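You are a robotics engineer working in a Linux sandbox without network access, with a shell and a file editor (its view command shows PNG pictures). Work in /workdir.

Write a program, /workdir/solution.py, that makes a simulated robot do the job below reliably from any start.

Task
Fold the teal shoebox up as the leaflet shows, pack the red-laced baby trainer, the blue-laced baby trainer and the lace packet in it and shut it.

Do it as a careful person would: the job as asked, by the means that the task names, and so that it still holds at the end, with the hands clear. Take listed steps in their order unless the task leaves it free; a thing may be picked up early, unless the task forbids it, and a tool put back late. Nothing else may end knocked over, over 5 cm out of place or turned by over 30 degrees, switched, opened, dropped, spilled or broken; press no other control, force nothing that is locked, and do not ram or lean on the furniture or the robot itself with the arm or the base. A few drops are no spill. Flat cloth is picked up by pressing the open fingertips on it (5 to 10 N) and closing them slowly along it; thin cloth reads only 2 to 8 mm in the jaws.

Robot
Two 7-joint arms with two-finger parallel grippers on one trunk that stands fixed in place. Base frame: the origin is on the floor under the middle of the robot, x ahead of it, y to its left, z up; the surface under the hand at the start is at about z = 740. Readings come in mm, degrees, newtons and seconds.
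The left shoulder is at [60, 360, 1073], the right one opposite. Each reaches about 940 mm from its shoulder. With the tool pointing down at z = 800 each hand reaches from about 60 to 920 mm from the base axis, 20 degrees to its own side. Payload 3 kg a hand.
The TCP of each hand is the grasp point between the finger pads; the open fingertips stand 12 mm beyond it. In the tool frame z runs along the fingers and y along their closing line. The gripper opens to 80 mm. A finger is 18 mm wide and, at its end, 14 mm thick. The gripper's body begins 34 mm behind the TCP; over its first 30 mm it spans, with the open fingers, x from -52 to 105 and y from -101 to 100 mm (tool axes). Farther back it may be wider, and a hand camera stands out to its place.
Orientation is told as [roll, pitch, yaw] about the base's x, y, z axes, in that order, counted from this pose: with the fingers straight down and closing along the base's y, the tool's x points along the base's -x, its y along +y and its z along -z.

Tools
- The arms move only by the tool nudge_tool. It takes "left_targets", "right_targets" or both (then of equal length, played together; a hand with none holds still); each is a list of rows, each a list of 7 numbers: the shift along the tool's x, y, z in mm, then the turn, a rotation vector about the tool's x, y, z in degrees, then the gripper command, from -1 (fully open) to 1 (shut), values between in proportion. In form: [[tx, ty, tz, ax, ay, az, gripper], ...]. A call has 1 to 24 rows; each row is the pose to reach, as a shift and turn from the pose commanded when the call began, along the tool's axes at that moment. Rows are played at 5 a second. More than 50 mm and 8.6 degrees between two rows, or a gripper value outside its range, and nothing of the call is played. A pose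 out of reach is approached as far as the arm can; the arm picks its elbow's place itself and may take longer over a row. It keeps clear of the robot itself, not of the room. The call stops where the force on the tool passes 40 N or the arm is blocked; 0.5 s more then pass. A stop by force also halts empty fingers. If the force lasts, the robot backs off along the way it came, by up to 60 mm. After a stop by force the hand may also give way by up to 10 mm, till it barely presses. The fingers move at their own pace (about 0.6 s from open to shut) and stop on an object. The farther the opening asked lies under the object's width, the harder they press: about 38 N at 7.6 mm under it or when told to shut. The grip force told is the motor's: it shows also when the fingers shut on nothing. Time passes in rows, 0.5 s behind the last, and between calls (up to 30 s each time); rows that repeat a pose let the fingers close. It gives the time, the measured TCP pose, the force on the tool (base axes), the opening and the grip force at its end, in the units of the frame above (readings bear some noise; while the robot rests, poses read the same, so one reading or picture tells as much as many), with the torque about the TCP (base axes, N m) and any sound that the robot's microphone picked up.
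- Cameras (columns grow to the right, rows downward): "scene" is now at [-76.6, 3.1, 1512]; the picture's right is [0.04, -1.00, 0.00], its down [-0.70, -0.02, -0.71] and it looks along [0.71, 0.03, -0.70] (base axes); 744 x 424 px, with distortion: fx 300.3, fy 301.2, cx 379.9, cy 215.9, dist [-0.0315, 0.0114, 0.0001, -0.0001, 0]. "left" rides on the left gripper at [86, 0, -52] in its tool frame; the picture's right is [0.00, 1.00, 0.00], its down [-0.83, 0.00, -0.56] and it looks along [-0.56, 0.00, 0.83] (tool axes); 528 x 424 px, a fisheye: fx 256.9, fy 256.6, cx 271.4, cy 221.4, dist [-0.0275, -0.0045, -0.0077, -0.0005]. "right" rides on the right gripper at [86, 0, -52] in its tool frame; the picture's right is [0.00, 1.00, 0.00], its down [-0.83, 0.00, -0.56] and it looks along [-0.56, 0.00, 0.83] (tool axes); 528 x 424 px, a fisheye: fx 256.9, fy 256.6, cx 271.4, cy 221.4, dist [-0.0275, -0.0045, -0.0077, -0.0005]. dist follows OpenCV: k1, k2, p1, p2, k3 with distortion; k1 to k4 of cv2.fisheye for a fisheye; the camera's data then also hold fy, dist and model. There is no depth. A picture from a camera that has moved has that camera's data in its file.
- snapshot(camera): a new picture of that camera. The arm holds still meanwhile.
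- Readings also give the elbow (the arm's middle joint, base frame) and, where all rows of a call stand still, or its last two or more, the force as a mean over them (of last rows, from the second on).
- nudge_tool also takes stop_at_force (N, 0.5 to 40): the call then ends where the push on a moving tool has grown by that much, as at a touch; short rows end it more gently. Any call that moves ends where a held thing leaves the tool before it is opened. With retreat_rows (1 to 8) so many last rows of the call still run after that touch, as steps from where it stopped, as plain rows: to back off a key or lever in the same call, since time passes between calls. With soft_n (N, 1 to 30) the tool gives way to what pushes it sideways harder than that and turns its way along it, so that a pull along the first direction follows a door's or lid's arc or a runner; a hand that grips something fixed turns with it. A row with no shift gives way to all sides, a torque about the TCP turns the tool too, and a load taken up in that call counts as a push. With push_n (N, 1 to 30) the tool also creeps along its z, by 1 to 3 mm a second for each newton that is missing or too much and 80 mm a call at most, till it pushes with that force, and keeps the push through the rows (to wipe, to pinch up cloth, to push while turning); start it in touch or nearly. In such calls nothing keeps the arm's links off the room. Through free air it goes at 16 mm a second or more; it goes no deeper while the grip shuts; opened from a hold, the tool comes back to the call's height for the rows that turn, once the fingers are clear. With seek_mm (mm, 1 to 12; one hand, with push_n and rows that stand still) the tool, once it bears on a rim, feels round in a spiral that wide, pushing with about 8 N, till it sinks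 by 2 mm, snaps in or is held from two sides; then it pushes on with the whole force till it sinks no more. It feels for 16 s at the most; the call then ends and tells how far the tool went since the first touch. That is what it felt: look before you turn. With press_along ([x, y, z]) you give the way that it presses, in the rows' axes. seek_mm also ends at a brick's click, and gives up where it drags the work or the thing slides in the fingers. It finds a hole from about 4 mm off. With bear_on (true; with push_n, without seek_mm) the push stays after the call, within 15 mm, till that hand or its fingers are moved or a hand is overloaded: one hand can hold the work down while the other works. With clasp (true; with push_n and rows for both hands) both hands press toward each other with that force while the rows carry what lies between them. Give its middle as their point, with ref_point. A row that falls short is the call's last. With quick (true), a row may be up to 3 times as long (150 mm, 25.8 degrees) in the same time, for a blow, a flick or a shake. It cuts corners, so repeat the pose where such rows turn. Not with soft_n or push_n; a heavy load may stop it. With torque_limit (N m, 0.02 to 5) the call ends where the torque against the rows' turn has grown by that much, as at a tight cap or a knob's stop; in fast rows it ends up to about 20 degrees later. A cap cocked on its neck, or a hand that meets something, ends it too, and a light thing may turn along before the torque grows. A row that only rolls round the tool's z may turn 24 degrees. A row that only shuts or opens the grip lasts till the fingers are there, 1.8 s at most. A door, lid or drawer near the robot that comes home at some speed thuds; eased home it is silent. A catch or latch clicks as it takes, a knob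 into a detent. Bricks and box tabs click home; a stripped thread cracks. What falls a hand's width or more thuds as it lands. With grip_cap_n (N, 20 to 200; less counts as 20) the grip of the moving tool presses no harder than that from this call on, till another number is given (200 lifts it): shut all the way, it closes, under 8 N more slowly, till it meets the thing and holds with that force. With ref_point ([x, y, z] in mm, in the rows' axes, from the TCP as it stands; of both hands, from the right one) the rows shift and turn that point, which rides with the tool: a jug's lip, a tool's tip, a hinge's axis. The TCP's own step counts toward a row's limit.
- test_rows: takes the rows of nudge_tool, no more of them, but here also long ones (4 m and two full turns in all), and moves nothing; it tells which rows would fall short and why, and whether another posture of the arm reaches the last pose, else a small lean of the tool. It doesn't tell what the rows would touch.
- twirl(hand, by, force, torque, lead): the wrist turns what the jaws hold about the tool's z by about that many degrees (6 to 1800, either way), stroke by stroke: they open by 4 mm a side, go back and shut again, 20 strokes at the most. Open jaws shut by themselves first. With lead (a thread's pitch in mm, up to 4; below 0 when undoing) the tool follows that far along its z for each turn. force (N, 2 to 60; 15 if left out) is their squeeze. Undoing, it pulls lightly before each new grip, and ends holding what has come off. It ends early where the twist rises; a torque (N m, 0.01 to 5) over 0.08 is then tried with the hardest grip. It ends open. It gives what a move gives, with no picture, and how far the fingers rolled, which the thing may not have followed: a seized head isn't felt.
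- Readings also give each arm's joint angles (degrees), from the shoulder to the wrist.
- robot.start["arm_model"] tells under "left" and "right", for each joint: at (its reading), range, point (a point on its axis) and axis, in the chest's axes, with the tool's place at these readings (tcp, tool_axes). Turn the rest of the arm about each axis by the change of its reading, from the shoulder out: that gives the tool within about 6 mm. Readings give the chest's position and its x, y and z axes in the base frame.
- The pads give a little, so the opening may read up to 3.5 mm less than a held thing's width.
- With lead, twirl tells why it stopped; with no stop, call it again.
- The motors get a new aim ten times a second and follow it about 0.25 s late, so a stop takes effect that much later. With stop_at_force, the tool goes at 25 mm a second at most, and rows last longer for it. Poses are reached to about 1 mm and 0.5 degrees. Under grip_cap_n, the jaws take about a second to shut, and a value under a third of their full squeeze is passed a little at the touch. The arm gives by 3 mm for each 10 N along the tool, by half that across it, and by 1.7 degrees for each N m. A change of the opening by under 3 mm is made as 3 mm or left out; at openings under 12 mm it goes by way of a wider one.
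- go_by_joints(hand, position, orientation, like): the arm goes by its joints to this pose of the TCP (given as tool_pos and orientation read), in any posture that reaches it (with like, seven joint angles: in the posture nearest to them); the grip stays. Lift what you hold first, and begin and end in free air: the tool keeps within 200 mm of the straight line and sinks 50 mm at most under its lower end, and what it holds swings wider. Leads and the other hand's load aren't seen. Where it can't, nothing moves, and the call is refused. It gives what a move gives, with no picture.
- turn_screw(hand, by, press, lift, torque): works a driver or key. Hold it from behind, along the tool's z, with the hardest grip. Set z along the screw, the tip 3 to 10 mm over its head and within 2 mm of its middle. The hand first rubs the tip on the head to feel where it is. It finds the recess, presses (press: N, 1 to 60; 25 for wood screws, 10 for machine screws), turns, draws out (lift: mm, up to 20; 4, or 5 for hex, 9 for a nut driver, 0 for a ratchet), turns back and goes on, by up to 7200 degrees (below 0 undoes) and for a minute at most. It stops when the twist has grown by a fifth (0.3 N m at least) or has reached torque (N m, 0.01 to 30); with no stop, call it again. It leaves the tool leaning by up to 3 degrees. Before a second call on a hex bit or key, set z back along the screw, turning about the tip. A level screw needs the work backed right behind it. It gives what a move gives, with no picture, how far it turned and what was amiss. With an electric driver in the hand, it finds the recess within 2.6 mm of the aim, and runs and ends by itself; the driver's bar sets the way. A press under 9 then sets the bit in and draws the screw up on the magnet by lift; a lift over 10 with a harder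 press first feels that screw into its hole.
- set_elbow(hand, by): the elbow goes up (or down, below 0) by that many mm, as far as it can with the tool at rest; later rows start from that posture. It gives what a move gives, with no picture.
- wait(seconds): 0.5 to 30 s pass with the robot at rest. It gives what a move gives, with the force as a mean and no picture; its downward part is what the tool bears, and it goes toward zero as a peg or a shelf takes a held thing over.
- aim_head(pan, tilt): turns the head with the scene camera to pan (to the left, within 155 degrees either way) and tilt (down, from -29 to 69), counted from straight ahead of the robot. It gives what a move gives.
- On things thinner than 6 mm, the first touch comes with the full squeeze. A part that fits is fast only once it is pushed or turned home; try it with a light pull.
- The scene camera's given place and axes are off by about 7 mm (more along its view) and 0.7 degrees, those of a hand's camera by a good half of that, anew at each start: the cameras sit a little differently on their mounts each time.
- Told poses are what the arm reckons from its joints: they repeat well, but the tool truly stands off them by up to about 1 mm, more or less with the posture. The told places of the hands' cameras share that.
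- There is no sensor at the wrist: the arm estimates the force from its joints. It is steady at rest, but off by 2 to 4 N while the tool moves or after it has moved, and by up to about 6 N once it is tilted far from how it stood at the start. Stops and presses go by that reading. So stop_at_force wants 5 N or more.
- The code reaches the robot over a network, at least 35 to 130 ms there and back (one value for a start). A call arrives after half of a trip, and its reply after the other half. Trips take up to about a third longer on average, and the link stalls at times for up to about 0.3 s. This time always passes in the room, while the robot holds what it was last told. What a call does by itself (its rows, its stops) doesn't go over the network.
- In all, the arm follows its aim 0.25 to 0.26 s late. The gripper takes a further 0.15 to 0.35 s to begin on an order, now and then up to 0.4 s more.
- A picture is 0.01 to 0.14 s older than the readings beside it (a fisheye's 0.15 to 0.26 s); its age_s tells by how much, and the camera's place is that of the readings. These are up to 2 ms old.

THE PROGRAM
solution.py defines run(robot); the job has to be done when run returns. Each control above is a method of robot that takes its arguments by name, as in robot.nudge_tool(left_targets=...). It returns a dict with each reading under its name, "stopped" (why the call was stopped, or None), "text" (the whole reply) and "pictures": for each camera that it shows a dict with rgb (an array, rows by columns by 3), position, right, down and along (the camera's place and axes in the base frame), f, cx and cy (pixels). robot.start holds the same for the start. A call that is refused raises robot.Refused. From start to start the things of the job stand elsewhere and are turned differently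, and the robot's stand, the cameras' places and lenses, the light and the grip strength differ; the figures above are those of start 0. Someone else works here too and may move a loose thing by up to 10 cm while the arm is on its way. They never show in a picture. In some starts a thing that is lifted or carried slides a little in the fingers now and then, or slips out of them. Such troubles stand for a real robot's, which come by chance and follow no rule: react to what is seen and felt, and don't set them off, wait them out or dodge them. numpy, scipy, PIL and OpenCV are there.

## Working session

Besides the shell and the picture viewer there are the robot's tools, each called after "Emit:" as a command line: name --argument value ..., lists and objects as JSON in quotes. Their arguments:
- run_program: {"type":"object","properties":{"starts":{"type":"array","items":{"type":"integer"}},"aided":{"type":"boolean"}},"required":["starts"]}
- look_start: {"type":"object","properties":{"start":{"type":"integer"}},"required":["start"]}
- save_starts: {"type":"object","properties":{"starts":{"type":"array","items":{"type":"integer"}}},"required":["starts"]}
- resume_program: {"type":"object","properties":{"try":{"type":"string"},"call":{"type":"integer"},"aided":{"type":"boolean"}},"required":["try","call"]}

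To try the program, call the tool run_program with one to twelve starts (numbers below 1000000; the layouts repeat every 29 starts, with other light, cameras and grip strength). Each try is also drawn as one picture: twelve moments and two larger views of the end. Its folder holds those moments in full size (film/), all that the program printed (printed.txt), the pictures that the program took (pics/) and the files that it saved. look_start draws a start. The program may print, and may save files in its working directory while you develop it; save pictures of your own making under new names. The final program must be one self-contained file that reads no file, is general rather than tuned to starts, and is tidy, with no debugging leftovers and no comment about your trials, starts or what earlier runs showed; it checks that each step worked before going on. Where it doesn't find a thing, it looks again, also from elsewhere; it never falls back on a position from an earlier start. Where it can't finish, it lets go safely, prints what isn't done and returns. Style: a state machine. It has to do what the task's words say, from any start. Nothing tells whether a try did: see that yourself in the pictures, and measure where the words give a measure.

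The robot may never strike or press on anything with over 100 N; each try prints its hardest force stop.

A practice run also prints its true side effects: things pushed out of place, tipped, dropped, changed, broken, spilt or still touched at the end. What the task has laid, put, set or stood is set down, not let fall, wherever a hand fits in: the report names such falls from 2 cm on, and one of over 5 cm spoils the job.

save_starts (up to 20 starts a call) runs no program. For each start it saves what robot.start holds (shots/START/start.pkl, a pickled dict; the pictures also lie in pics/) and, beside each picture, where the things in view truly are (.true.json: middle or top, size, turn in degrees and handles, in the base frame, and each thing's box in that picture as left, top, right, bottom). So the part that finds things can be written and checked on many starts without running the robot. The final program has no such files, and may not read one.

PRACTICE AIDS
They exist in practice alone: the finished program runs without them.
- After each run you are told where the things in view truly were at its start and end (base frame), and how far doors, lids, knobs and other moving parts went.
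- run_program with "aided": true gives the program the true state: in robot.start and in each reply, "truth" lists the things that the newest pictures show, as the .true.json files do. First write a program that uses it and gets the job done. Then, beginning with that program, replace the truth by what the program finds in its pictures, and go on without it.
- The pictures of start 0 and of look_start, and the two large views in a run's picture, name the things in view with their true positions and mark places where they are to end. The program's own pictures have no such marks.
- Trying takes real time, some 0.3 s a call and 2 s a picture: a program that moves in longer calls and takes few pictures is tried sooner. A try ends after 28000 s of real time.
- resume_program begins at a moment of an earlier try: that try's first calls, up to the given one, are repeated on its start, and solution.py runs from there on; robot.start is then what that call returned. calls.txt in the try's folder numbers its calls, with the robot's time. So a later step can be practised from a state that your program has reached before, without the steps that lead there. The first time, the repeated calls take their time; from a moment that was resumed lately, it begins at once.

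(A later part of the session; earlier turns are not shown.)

Emit:
resume_program --try "046_start8" --call 260 --aided true

```text
start 8: the program ran to its end; ended at 560 s after 50 calls; force stops 0; side effects: none; picture: runs/047_start8/film.png
truly, at the start (base frame, mm): teal shoebox middle [541.0, 43.0, 747.0], turned -90.0 degrees; red-laced baby trainer middle [655.0, 284.0, 766.0], turned -127.0 degrees; teal shoebox inside top [545.0, 43.0, 748.0], turned -90.0 degrees; blue-laced baby trainer middle [715.0, -229.0, 766.0], turned -158.0 degrees; lace packet middle [492.0, -322.0, 755.0], turned -6.0 degrees; teal shoebox left wall top middle [540.0, 188.0, 747.0], turned to -0.0 degrees (shut 90.0, open 0.0); teal shoebox left outer wall middle [540.0, 157.0, 747.0], turned to 0.0 degrees (shut 90.0, open 0.0); teal shoebox left inner wall middle [540.0, 219.0, 747.0], turned to -0.0 degrees (shut 90.0, open 0.0); teal shoebox left back ear middle [623.0, 151.0, 747.0], turned to 0.0 degrees (shut 90.0, open 0.0); teal shoebox left front ear middle [457.0, 151.0, 747.0], turned to -0.0 degrees (shut 90.0, open 0.0); teal shoebox right inner wall middle [542.0, -133.0, 747.0], turned to -0.0 degrees (shut 90.0, open 0.0); teal shoebox right wall top middle [541.0, -102.0, 747.0], turned to -0.0 degrees (shut 90.0, open 0.0); teal shoebox back wall middle [625.0, 43.0, 747.0], turned to -0.0 degrees (shut 90.0, open 0.0); packing kit board middle [616.0, 43.0, 743.0], turned -90.0 degrees; teal shoebox left lid wing middle [710.0, 143.0, 747.0], turned to 0.0 degrees (shut 90.0, open 0.0); teal shoebox right outer wall middle [541.0, -71.0, 747.0], turned to 0.0 degrees (shut 90.0, open 0.0)
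truly, at the end (base frame, mm): teal shoebox middle [430.0, -10.0, 747.0], turned -88.0 degrees; blue-laced baby trainer middle [433.0, -66.0, 768.0], turned -86.0 degrees; teal shoebox right lid wing middle [429.0, -88.0, 821.0], turned to 88.8 degrees (shut 90.0, open 0.0); teal shoebox right wall top middle [433.0, -93.0, 804.0], turned to 94.8 degrees (shut 90.0, open 0.0); teal shoebox tuck flap middle [377.0, -11.0, 855.0], turned to 72.0 degrees (shut 90.0, open 0.0); teal shoebox lid middle [441.0, -9.0, 837.0], turned to 51.8 degrees (shut 90.0, open 0.0); teal shoebox right outer wall middle [433.0, -96.0, 776.0], turned to 89.6 degrees (shut 90.0, open 0.0); teal shoebox left lid wing middle [425.0, 65.0, 821.0], turned to 96.2 degrees (shut 90.0, open 0.0); teal shoebox left wall top middle [428.0, 74.0, 804.0], turned to 88.1 degrees (shut 90.0, open 0.0); teal shoebox left outer wall middle [428.0, 76.0, 776.0], turned to 89.6 degrees (shut 90.0, open 0.0); teal shoebox back wall middle [486.0, -8.0, 776.0], turned to 91.3 degrees (shut 90.0, open 0.0); teal shoebox left inner wall middle [428.0, 72.0, 776.0], turned to 92.0 degrees (shut 90.0, open 0.0); teal shoebox front wall middle [375.0, -11.0, 775.0], turned to 90.9 degrees (shut 90.0, open 0.0); packing kit board middle [617.0, 43.0, 743.0], turned -90.0 degrees
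truly, parts that move: teal shoebox left wall top turns from 90 (shut) to 0 (open) degrees: -0 at the start, -0 to 88.2 on the way, 88.1 at the end; teal shoebox left outer wall turns from 90 (shut) to 0 (open) degrees: 0 at the start, 0 to 90.4 on the way, 89.6 at the end; teal shoebox left inner wall turns from 90 (shut) to 0 (open) degrees: -0 at the start, -0 to 92.3 on the way, 92 at the end; teal shoebox left back ear turns from 90 (shut) to 0 (open) degrees: 0 at the start, 0 to 89.5 on the way, 89.5 at the end; teal shoebox left front ear turns from 90 (shut) to 0 (open) degrees: -0 at the start, -0 to 90 on the way, 89.5 at the end; teal shoebox right inner wall turns from 90 (shut) to 0 (open) degrees: -0 at the start, -0 to 84.5 on the way, 84.5 at the end; teal shoebox right wall top turns from 90 (shut) to 0 (open) degrees: -0 at the start, -0 to 94.8 on the way, 94.8 at the end; teal shoebox back wall turns from 90 (shut) to 0 (open) degrees: -0 at the start, -0 to 91.4 on the way, 91.3 at the end
>> wing150 t508 lF[-5,1,1]g80 rF[2,-1,0]g2 ([466.0, 1.0, 747.0], -91.0, 0) Bw=90 LBe=90 LFe=90 Linw=92 Llidwing=146 Loutw=90 Lwtop=88 lid=2
>> wing t510 lF[-2,-1,0]g37 rF[2,0,0]g2 ([468.0, 1.0, 747.0], -91.0, 0) Bw=90 Fw=90 LBe=90 LFe=90 Linw=92 Llidwing=149 Loutw=90 Lwtop=88 lid=3 tuckflap=-2
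>> wing150 t522 lF[-2,-1,0]g5 ([467.0, -6.0, 747.0], -88.0, 0) Bw=90 LBe=90 Linw=92 Llidwing=172 Loutw=90 Lwtop=88 RBe=90 Rlidwing=146 Rwtop=95
>> wing t524 lF[2,0,0]g5 rF[0,-2,4]g6 ([464.0, -3.0, 747.0], -91.0, 0) Bw=90 LBe=90 Linw=92 Llidwing=172 Lwtop=88 RBe=90 Rinw=84 Rlidwing=172 Rwtop=95
>> left wing t528 lF[-1,0,0]g5 ([467.0, -6.0, 747.0], -88.0, 0) Bw=90 LBe=90 LFe=90 Linw=92 Llidwing=172 Loutw=90 Lwtop=88 Rlidwing=91
>> tuck135 t536 lF[0,-1,1]g5 ([466.0, -6.0, 747.0], -89.0, 0) Bw=89 LBe=90 LFe=90 Linw=92 Llidwing=172 Loutw=90 Lwtop=88 Rlidwing=91 Rwtop=95 tuckflap=133
>> tuck t543 rF[0,-1,11]g13 ([473.0, -4.0, 752.0], -91.0, 5) Bw=89 LBe=90 Llidwing=172 Lwtop=88 lid=11 RBe=90 Rinw=84 Rlidwing=91 Routw=90 Rwtop=95 tuckflap=158
>> 15 t545  ([467.0, -4.0, 747.0], -91.0, 0) Bw=91 Fw=90 Llidwing=104 Lwtop=88 lid=13 RBe=90 Rinw=84 Rlidwing=91 Routw=90 Rwtop=95 tuckflap=114
>> 38 t547  ([466.0, -4.0, 747.0], -91.0, 0) Bw=91 Fw=90 Linw=92 Llidwing=103 Lwtop=88 lid=36 Rinw=84 Rlidwing=91 Routw=90 Rwtop=95 tuckflap=112
>> 59 t549  ([466.0, -4.0, 747.0], -91.0, 0) Bw=91 Fw=90 Linw=92 Llidwing=103 Lwtop=88 lid=56 Rinw=84 Rlidwing=91 Routw=90 Rwtop=95 tuckflap=111
>> 67 t550  ([466.0, -4.0, 747.0], -91.0, 0) Bw=91 Fw=90 Linw=92 Llidwing=103 Lwtop=88 lid=63 Rinw=84 Rlidwing=91 Routw=90 Rwtop=95 tuckflap=105
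>> 87 t554  ([427.0, -4.0, 747.0], -91.0, 0) Bw=91 Fw=90 LFe=90 Llidwing=98 Lwtop=88 lid=82 Rinw=84 Rlidwing=89 Routw=90 Rwtop=95 tuckflap=80
>> 90 t555 rF[0,-2,6]g80 ([427.0, -4.0, 747.0], -91.0, 0) Bw=91 Fw=91 LFe=90 Llidwing=97 Lwtop=88 lid=86 Rinw=84 Rlidwing=89 Routw=90 Rwtop=95 tuckflap=70
>> press t555 rF[0,-2,6]g80 ([427.0, -4.0, 747.0], -91.0, 0) Bw=91 Fw=91 LFe=90 Llidwing=97 Lwtop=88 lid=86 Rinw=84 Rlidwing=89 Routw=90 Rwtop=95 tuckflap=70
>> press t558 rF[-2,-4,13]g80 ([427.0, -4.0, 747.0], -91.0, 0) Bw=91 Fw=91 LFe=90 Llidwing=96 Lwtop=88 lid=87 Rinw=84 Rlidwing=89 Routw=90 Rwtop=95 tuckflap=64
>> end t560  ([430.0, -10.0, 747.0], -88.0, 0) LBe=90 Llidwing=96 Loutw=90 Lwtop=88 lid=52 RBe=90 Rinw=84 Rlidwing=89 Routw=90 Rwtop=95 tuckflap=72
    [('red-', [-36, -38, 22], 7, 0), ('blue', [68, -30, 22], 5, 0), ('lace', [13, -27, 11], 4, 0)]
```

```bash
cd /workdir && wc -l src/*.py dev/*.py && cat src/10_geom.py src/15_box.py
```

```text
   78 src/10_geom.py
   56 src/15_box.py
   33 src/18_chain.py
  135 src/20_arms.py
  372 src/40_job.py
   63 dev/base.py
   78 dev/boxm.py
   20 dev/cam.py
   45 dev/chk.py
   26 dev/dbg.py
   26 dev/dbg2.py
   15 dev/e1.py
   43 dev/eyes_truth.py
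   65 dev/fake.py
    2 dev/head.py
   58 dev/kin.py
   13 dev/util.py
 1128 total
import cv2
import numpy as np
from scipy.spatial.transform import Rotation

HANDS = ("left", "right")
OTHER = {"left": "right", "right": "left"}
UP = np.array([0.0, 0.0, 1.0])
TIP = 12.2          # fingertips beyond the TCP
FINGER = 12.4       # thickness of a fingertip
CARD = 1.6


class Trouble(Exception):
    """A step did not go as it should."""


def turn(axis, degrees):
    axis = np.asarray(axis, float)
    return Rotation.from_rotvec(axis / np.linalg.norm(axis) * np.radians(degrees)).as_matrix()


def wrap(degrees, period=360.0):
    return (degrees + period / 2) % period - period / 2


def heading(degrees):
    return np.array([np.cos(np.radians(degrees)), np.sin(np.radians(degrees)), 0.0])


def attitude(camera, toward=0.0, lean=0.0):
    """Tool axes: fingers down, the camera's side at heading `camera`, the wrist leaning `toward`."""
    return turn(heading(toward + 90), lean) @ turn(UP, camera) @ np.diag([1.0, -1.0, -1.0])


def foremost(axes, direction, gap=0.0, finger=0):
    """The point (tool frame) that leads in `direction`, of both fingertips or of one (finger = 1 or -1)."""
    faces = (finger * gap / 2 if finger else -gap / 2 - FINGER, (finger or 1) * (gap / 2 + FINGER))
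    corners = np.array([(x, y, TIP) for x in (-9, 9) for y in faces])
    ahead = axes.T @ np.asarray(direction, float) / np.linalg.norm(direction)
    reach = corners @ ahead
    middle = np.average(corners, axis=0, weights=np.exp((reach - reach.max()) / 5))
    return middle + ahead * (reach.max() - middle @ ahead)


class Frame:
    """A level frame on the board. With mirror = -1 its first axis is reversed."""

    def __init__(self, origin, yaw, mirror=1):
        self.origin = np.array(origin, float)
        self.yaw = float(yaw)
        self.mirror = mirror
        self.axes = turn(UP, yaw) @ np.diag([mirror, 1.0, 1.0])

    def __call__(self, point):
        return self.origin + np.asarray(point, float) @ self.axes.T

    def local(self, point):
        return (np.asarray(point, float) - self.origin) @ self.axes

    def side(self, hand):
        """The frame whose first axis points to that hand's side."""
        return Frame(self.origin, self.yaw, 1 if hand == "right" else -1)

    def way(self, point, axes, gap=None, step=8.0, part=(0, 0, 0)):
        """A waypoint that puts `part` of the tool at `point`, both given in this frame."""
        position = self(np.asarray(point, float) - axes @ np.asarray(part, float))
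        return Way(position, self.axes @ axes @ np.diag([1.0, self.mirror, 1.0]), gap, step)

    def touch(self, point, axes, direction, gap=0.0, step=8.0, finger=0):
        """A waypoint that puts the fingertip leading in `direction` at `point`."""
        return self.way(point, axes, gap, step, foremost(axes, direction, gap, finger))


class Way:
    """A waypoint of the TCP; None keeps what was before. `step` is the travel of one row in mm."""

    def __init__(self, position=None, axes=None, gap=None, step=40.0):
        self.position, self.axes, self.gap, self.step = position, axes, gap, step


def mirrored(outline):
    return [(-u, v) for u, v in outline][::-1]


def box_panels():
    """name: (parent, point on the crease, its axis, outline), flat, u to the right and v to the lid."""
    ear = [(83, 57.5), (136, 57.5), (136, 95), (112, 109), (83, 111)]
    panels = {
        "base": (None, None, None, [(-85.5, -56), (85.5, -56), (85.5, 56), (-85.5, 56)]),
        "front": ("base", (0, -56), (-1, 0),
                  [(-83, -113), (-10, -113), (-7, -106), (0, -103), (7, -106), (10, -113), (83, -113),
                   (83, -56), (-83, -56)]),
        "back": ("base", (0, 56), (1, 0), [(-83, 56), (83, 56), (83, 113), (-83, 113)]),
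        "lid": ("back", (0, 113), (1, 0),
                [(-78.5, 113), (78.5, 113), (78.5, 218), (73.5, 222.5), (-73.5, 222.5), (-78.5, 218)]),
        "tuck": ("lid", (0, 222.5), (1, 0),
                 [(-73.5, 222.5), (73.5, 222.5), (73, 255), (67, 269), (54, 275), (-54, 275), (-67, 269), (-73, 255)]),
    }
    for side, sign in (("R", 1), ("L", -1)):
        for name, parent, crease, outline in (
                ("fe", "front", 83, [(u, -v) for u, v in ear][::-1]),
                ("be", "back", 83, ear),
                ("out", "base", 85.5, [(85.5, -56), (142.5, -56), (142.5, 56), (85.5, 56)]),
                ("top", side + "out", 142.5, [(142.5, -54), (147.7, -54), (147.7, 54), (142.5, 54)]),
                ("in", side + "top", 147.7, [(147.7, -54), (204, -51), (204, 51), (147.7, 54)]),
                ("wing", "lid", 78.5,
                 [(78.5, 114), (88, 116), (100, 124), (112, 137), (127, 162), (127, 200), (78.5, 218)])):
            panels[side + name] = (parent, (crease * sign, 0), (0, -sign), outline if sign > 0 else mirrored(outline))
    return panels


PANELS = box_panels()


def placements(folds):
    """Rotation and shift of every panel for the given crease angles."""
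    placed = {"base": (np.eye(3), np.zeros(3))}
    for name, (parent, point, axis, _) in PANELS.items():
        if parent:
            bend, point = turn((*axis, 0), folds.get(name, 0.0)), np.array([*point, CARD / 2])
            axes, shift = placed[parent]
            placed[name] = (axes @ bend, axes @ (point - bend @ point) + shift)
    return placed


def spot(folds, name, u, v, w=0.0):
    """Where the point (u, v, w) of a panel lies, and the normal of the panel's inner face."""
    axes, shift = placements(folds)[name]
    return axes @ np.array([u, v, w], float) + shift, axes[:, 2]


def blend(first, second, share):
    twist = Rotation.from_matrix(first.T @ second).as_rotvec()
    return first @ Rotation.from_rotvec(twist * np.clip(share, 0, 1)).as_matrix()
```

```bash
cd /workdir && cat src/18_chain.py src/20_arms.py
```

```text
class Chain:
    """The kinematics of one arm."""

    def __init__(self, model, chest):
        self.points, self.axes = np.array(model["point"], float) + chest, np.array(model["axis"], float)
        self.zero, self.limits = np.array(model["at"], float), np.array(model["range"], float).T
        self.tool = np.array(model["tcp"], float) + chest, np.array(model["tool_axes"], float).T

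    def forward(self, angles):
        """The tool's position and axes, and the point and direction of every joint."""
        axes, shift, points, directions = np.eye(3), np.zeros(3), [], []
        for point, axis, angle in zip(self.points, self.axes, angles - self.zero):
            points.append(axes @ point + shift)
            directions.append(axes @ axis)
            bend = turn(axis, angle)
            axes, shift = axes @ bend, axes @ (point - bend @ point) + shift
        return axes @ self.tool[0] + shift, axes @ self.tool[1], np.array(points), np.array(directions)

    def solve(self, way, seed, margin=3.0):
        """Joint angles near `seed` that reach the waypoint, or None."""
        angles = np.array(seed, float)
        for _ in range(60):
            position, axes, points, directions = self.forward(angles)
            error = np.r_[(way.position - position) / 300, Rotation.from_matrix(way.axes @ axes.T).as_rotvec()]
            if np.linalg.norm(error) < 2e-3:
                return angles
            slopes = np.vstack([np.cross(directions, position - points).T / 300, directions.T])
            error *= min(1, 0.3 / np.linalg.norm(error))
            step = slopes.T @ np.linalg.solve(slopes @ slopes.T + 1e-4 * np.eye(6), error)
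            angles = np.clip(angles + np.degrees(step), self.limits[0] + margin, self.limits[1] - margin)
        return None


class Arms:
    """Plays waypoints as rows and keeps track of the commanded poses."""

    def __init__(self, robot):
        self.robot = robot
        self.reading = robot.start
        self.chains = {hand: Chain(robot.start["arm_model"][hand], np.array(robot.start["chest position"]))
                       for hand in HANDS}
        self.aim = {}
        self.clicks = 0
        self.opening = {hand: self.gap(hand) for hand in HANDS}
        self.resync()

    def position(self, hand):
        return np.array(self.reading[hand + "_tool_pos"], float)

    def axes(self, hand):
        angles = self.reading[hand + "_orientation"]
        return Rotation.from_euler("xyz", angles, degrees=True).as_matrix() @ np.diag([-1.0, 1.0, -1.0])

    def gap(self, hand):
        return float(self.reading[hand + "_finger_gap"])

    def force(self, hand):
        return np.array(self.reading[hand + "_contact_force"], float)

    def resync(self, hands=HANDS):
        for hand in hands:
            self.aim[hand] = (self.position(hand), self.axes(hand))

    def miss(self, hand, pose=None):
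        """How far the hand is off a pose, in shares of what counts as not reached."""
        position, axes = (pose or self.aim[hand])[:2]
        twist = Rotation.from_matrix(self.axes(hand).T @ axes).magnitude()
        return max(np.linalg.norm(self.position(hand) - position) / 13, np.degrees(twist) / 7)

    def poses(self, hand, ways):
        (position, axes), gap = self.aim[hand], self.opening[hand]
        out = []
        for way in ways:
            goal = position if way.position is None else np.asarray(way.position, float)
            goal_axes = axes if way.axes is None else way.axes
            goal_gap = gap if way.gap is None else way.gap
            twist = Rotation.from_matrix(axes.T @ goal_axes).as_rotvec()
            count = int(max(1, np.ceil(np.linalg.norm(goal - position) / way.step),
                            np.ceil(np.degrees(np.linalg.norm(twist)) / min(8.0, 2 + way.step / 2))))
            for share in np.arange(1, count + 1) / count:
                out.append((position + (goal - position) * share,
                            axes @ Rotation.from_rotvec(twist * share).as_matrix(), goal_gap))
            position, axes, gap = goal, goal_axes, goal_gap
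        return out

    def rows(self, hand, poses):
        origin, basis = self.aim[hand]
        return [[*(basis.T @ (position - origin)).tolist(),
                 *np.degrees(Rotation.from_matrix(basis.T @ axes).as_rotvec()).tolist(),
                 float(np.clip(1 - gap / 40, -1, 1))] for position, axes, gap in poses]

    def play(self, part, options):
        """Play {hand: poses} in one call. The number of rows that are still to be played."""
        rows = {hand + "_targets": self.rows(hand, path) for hand, path in part.items()}
        self.reading = self.robot.nudge_tool(**rows, **options)
        self.clicks += self.reading["text"].count("click")
        for hand, path in part.items():
            self.aim[hand], self.opening[hand] = path[-1][:2], path[-1][2]
        if self.reading["stopped"]:
            self.resync()
            return 0
        if all(self.miss(hand) < 1 for hand in part):
            return 0
        self.resync(part)
        away = sum(np.array([self.miss(hand, pose) for pose in path]) for hand, path in part.items())
        return len(away) - int(np.argmin(away))

    def move(self, paths, **options):
        """Play {hand: waypoints}. True if a touch that was asked for ended the move."""
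        poses = {hand: self.poses(hand, ways) for hand, ways in paths.items()}
        length = max(map(len, poses.values()))
        first = shortfalls = 0
        while first < length:
            last = min(first + 24, length)
            left = self.play({hand: (path + path[-1:] * length)[first:last] for hand, path in poses.items()}, options)
            if self.reading["stopped"]:
                if "stop_at_force" in options or "left the tool" in self.reading["stopped"]:
                    return True
                raise Trouble(f"the arm was stopped: {self.reading['stopped']}")
            shortfalls += left > 0
            if shortfalls > 2:
                raise Trouble("an arm does not reach its pose")
            first = last - left
        return False

    def turning(self, hand, way):
        """Waypoints that lead the upright hand to `way`, turning the way round that its wrist allows, or None."""
        position, axes = self.aim[hand]
        camera, goal = (np.degrees(np.arctan2(a[1, 0], a[0, 0])) for a in (axes, way.axes))
        short = wrap(goal - camera)
        for twist in (short, short - np.copysign(360, short)):
            ways = [Way(position + (way.position - position) * share, attitude(camera + twist * share), way.gap, way.step)
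                    for share in np.linspace(0, 1, int(abs(twist) / 32) + 2)[1:]]
            angles = self.reading[hand + "_joint angles"]
            for each in ways:
                angles = None if angles is None else self.chains[hand].solve(each, angles, 5)
            if angles is not None:
                return ways
        return None

    def swing(self, hand, way, posture):
        """Go through free air by the joints, so that the arm ends near `posture`."""
        angles = Rotation.from_matrix(way.axes @ np.diag([-1.0, 1.0, -1.0])).as_euler("xyz", degrees=True)
        for swivel in (0, 5, -5, 12, -12):
            like = self.chains[hand].solve(way, posture + swivel * np.array([-1, 0, 1, 0, 0, 0, 0]))
            if like is None:
                continue
            try:
                self.reading = self.robot.go_by_joints(hand=hand, position=way.position.tolist(),
                                                       orientation=angles.tolist(), like=like.tolist())
            except self.robot.Refused:
                continue
            self.resync(HANDS if self.reading["stopped"] else (hand,))
            if self.reading["stopped"]:
                raise Trouble(f"the arm was stopped: {self.reading['stopped']}")
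            break
        self.go(hand, way)

    def go(self, hand, *ways, **options):
        return self.move({hand: ways}, **options)

    def shift(self, hand, offset, step=8.0, gap=None):
        return Way(self.aim[hand][0] + np.asarray(offset, float), None, gap, step)

    def wait(self, seconds=0.5):
        self.reading = self.robot.wait(seconds=seconds)
```

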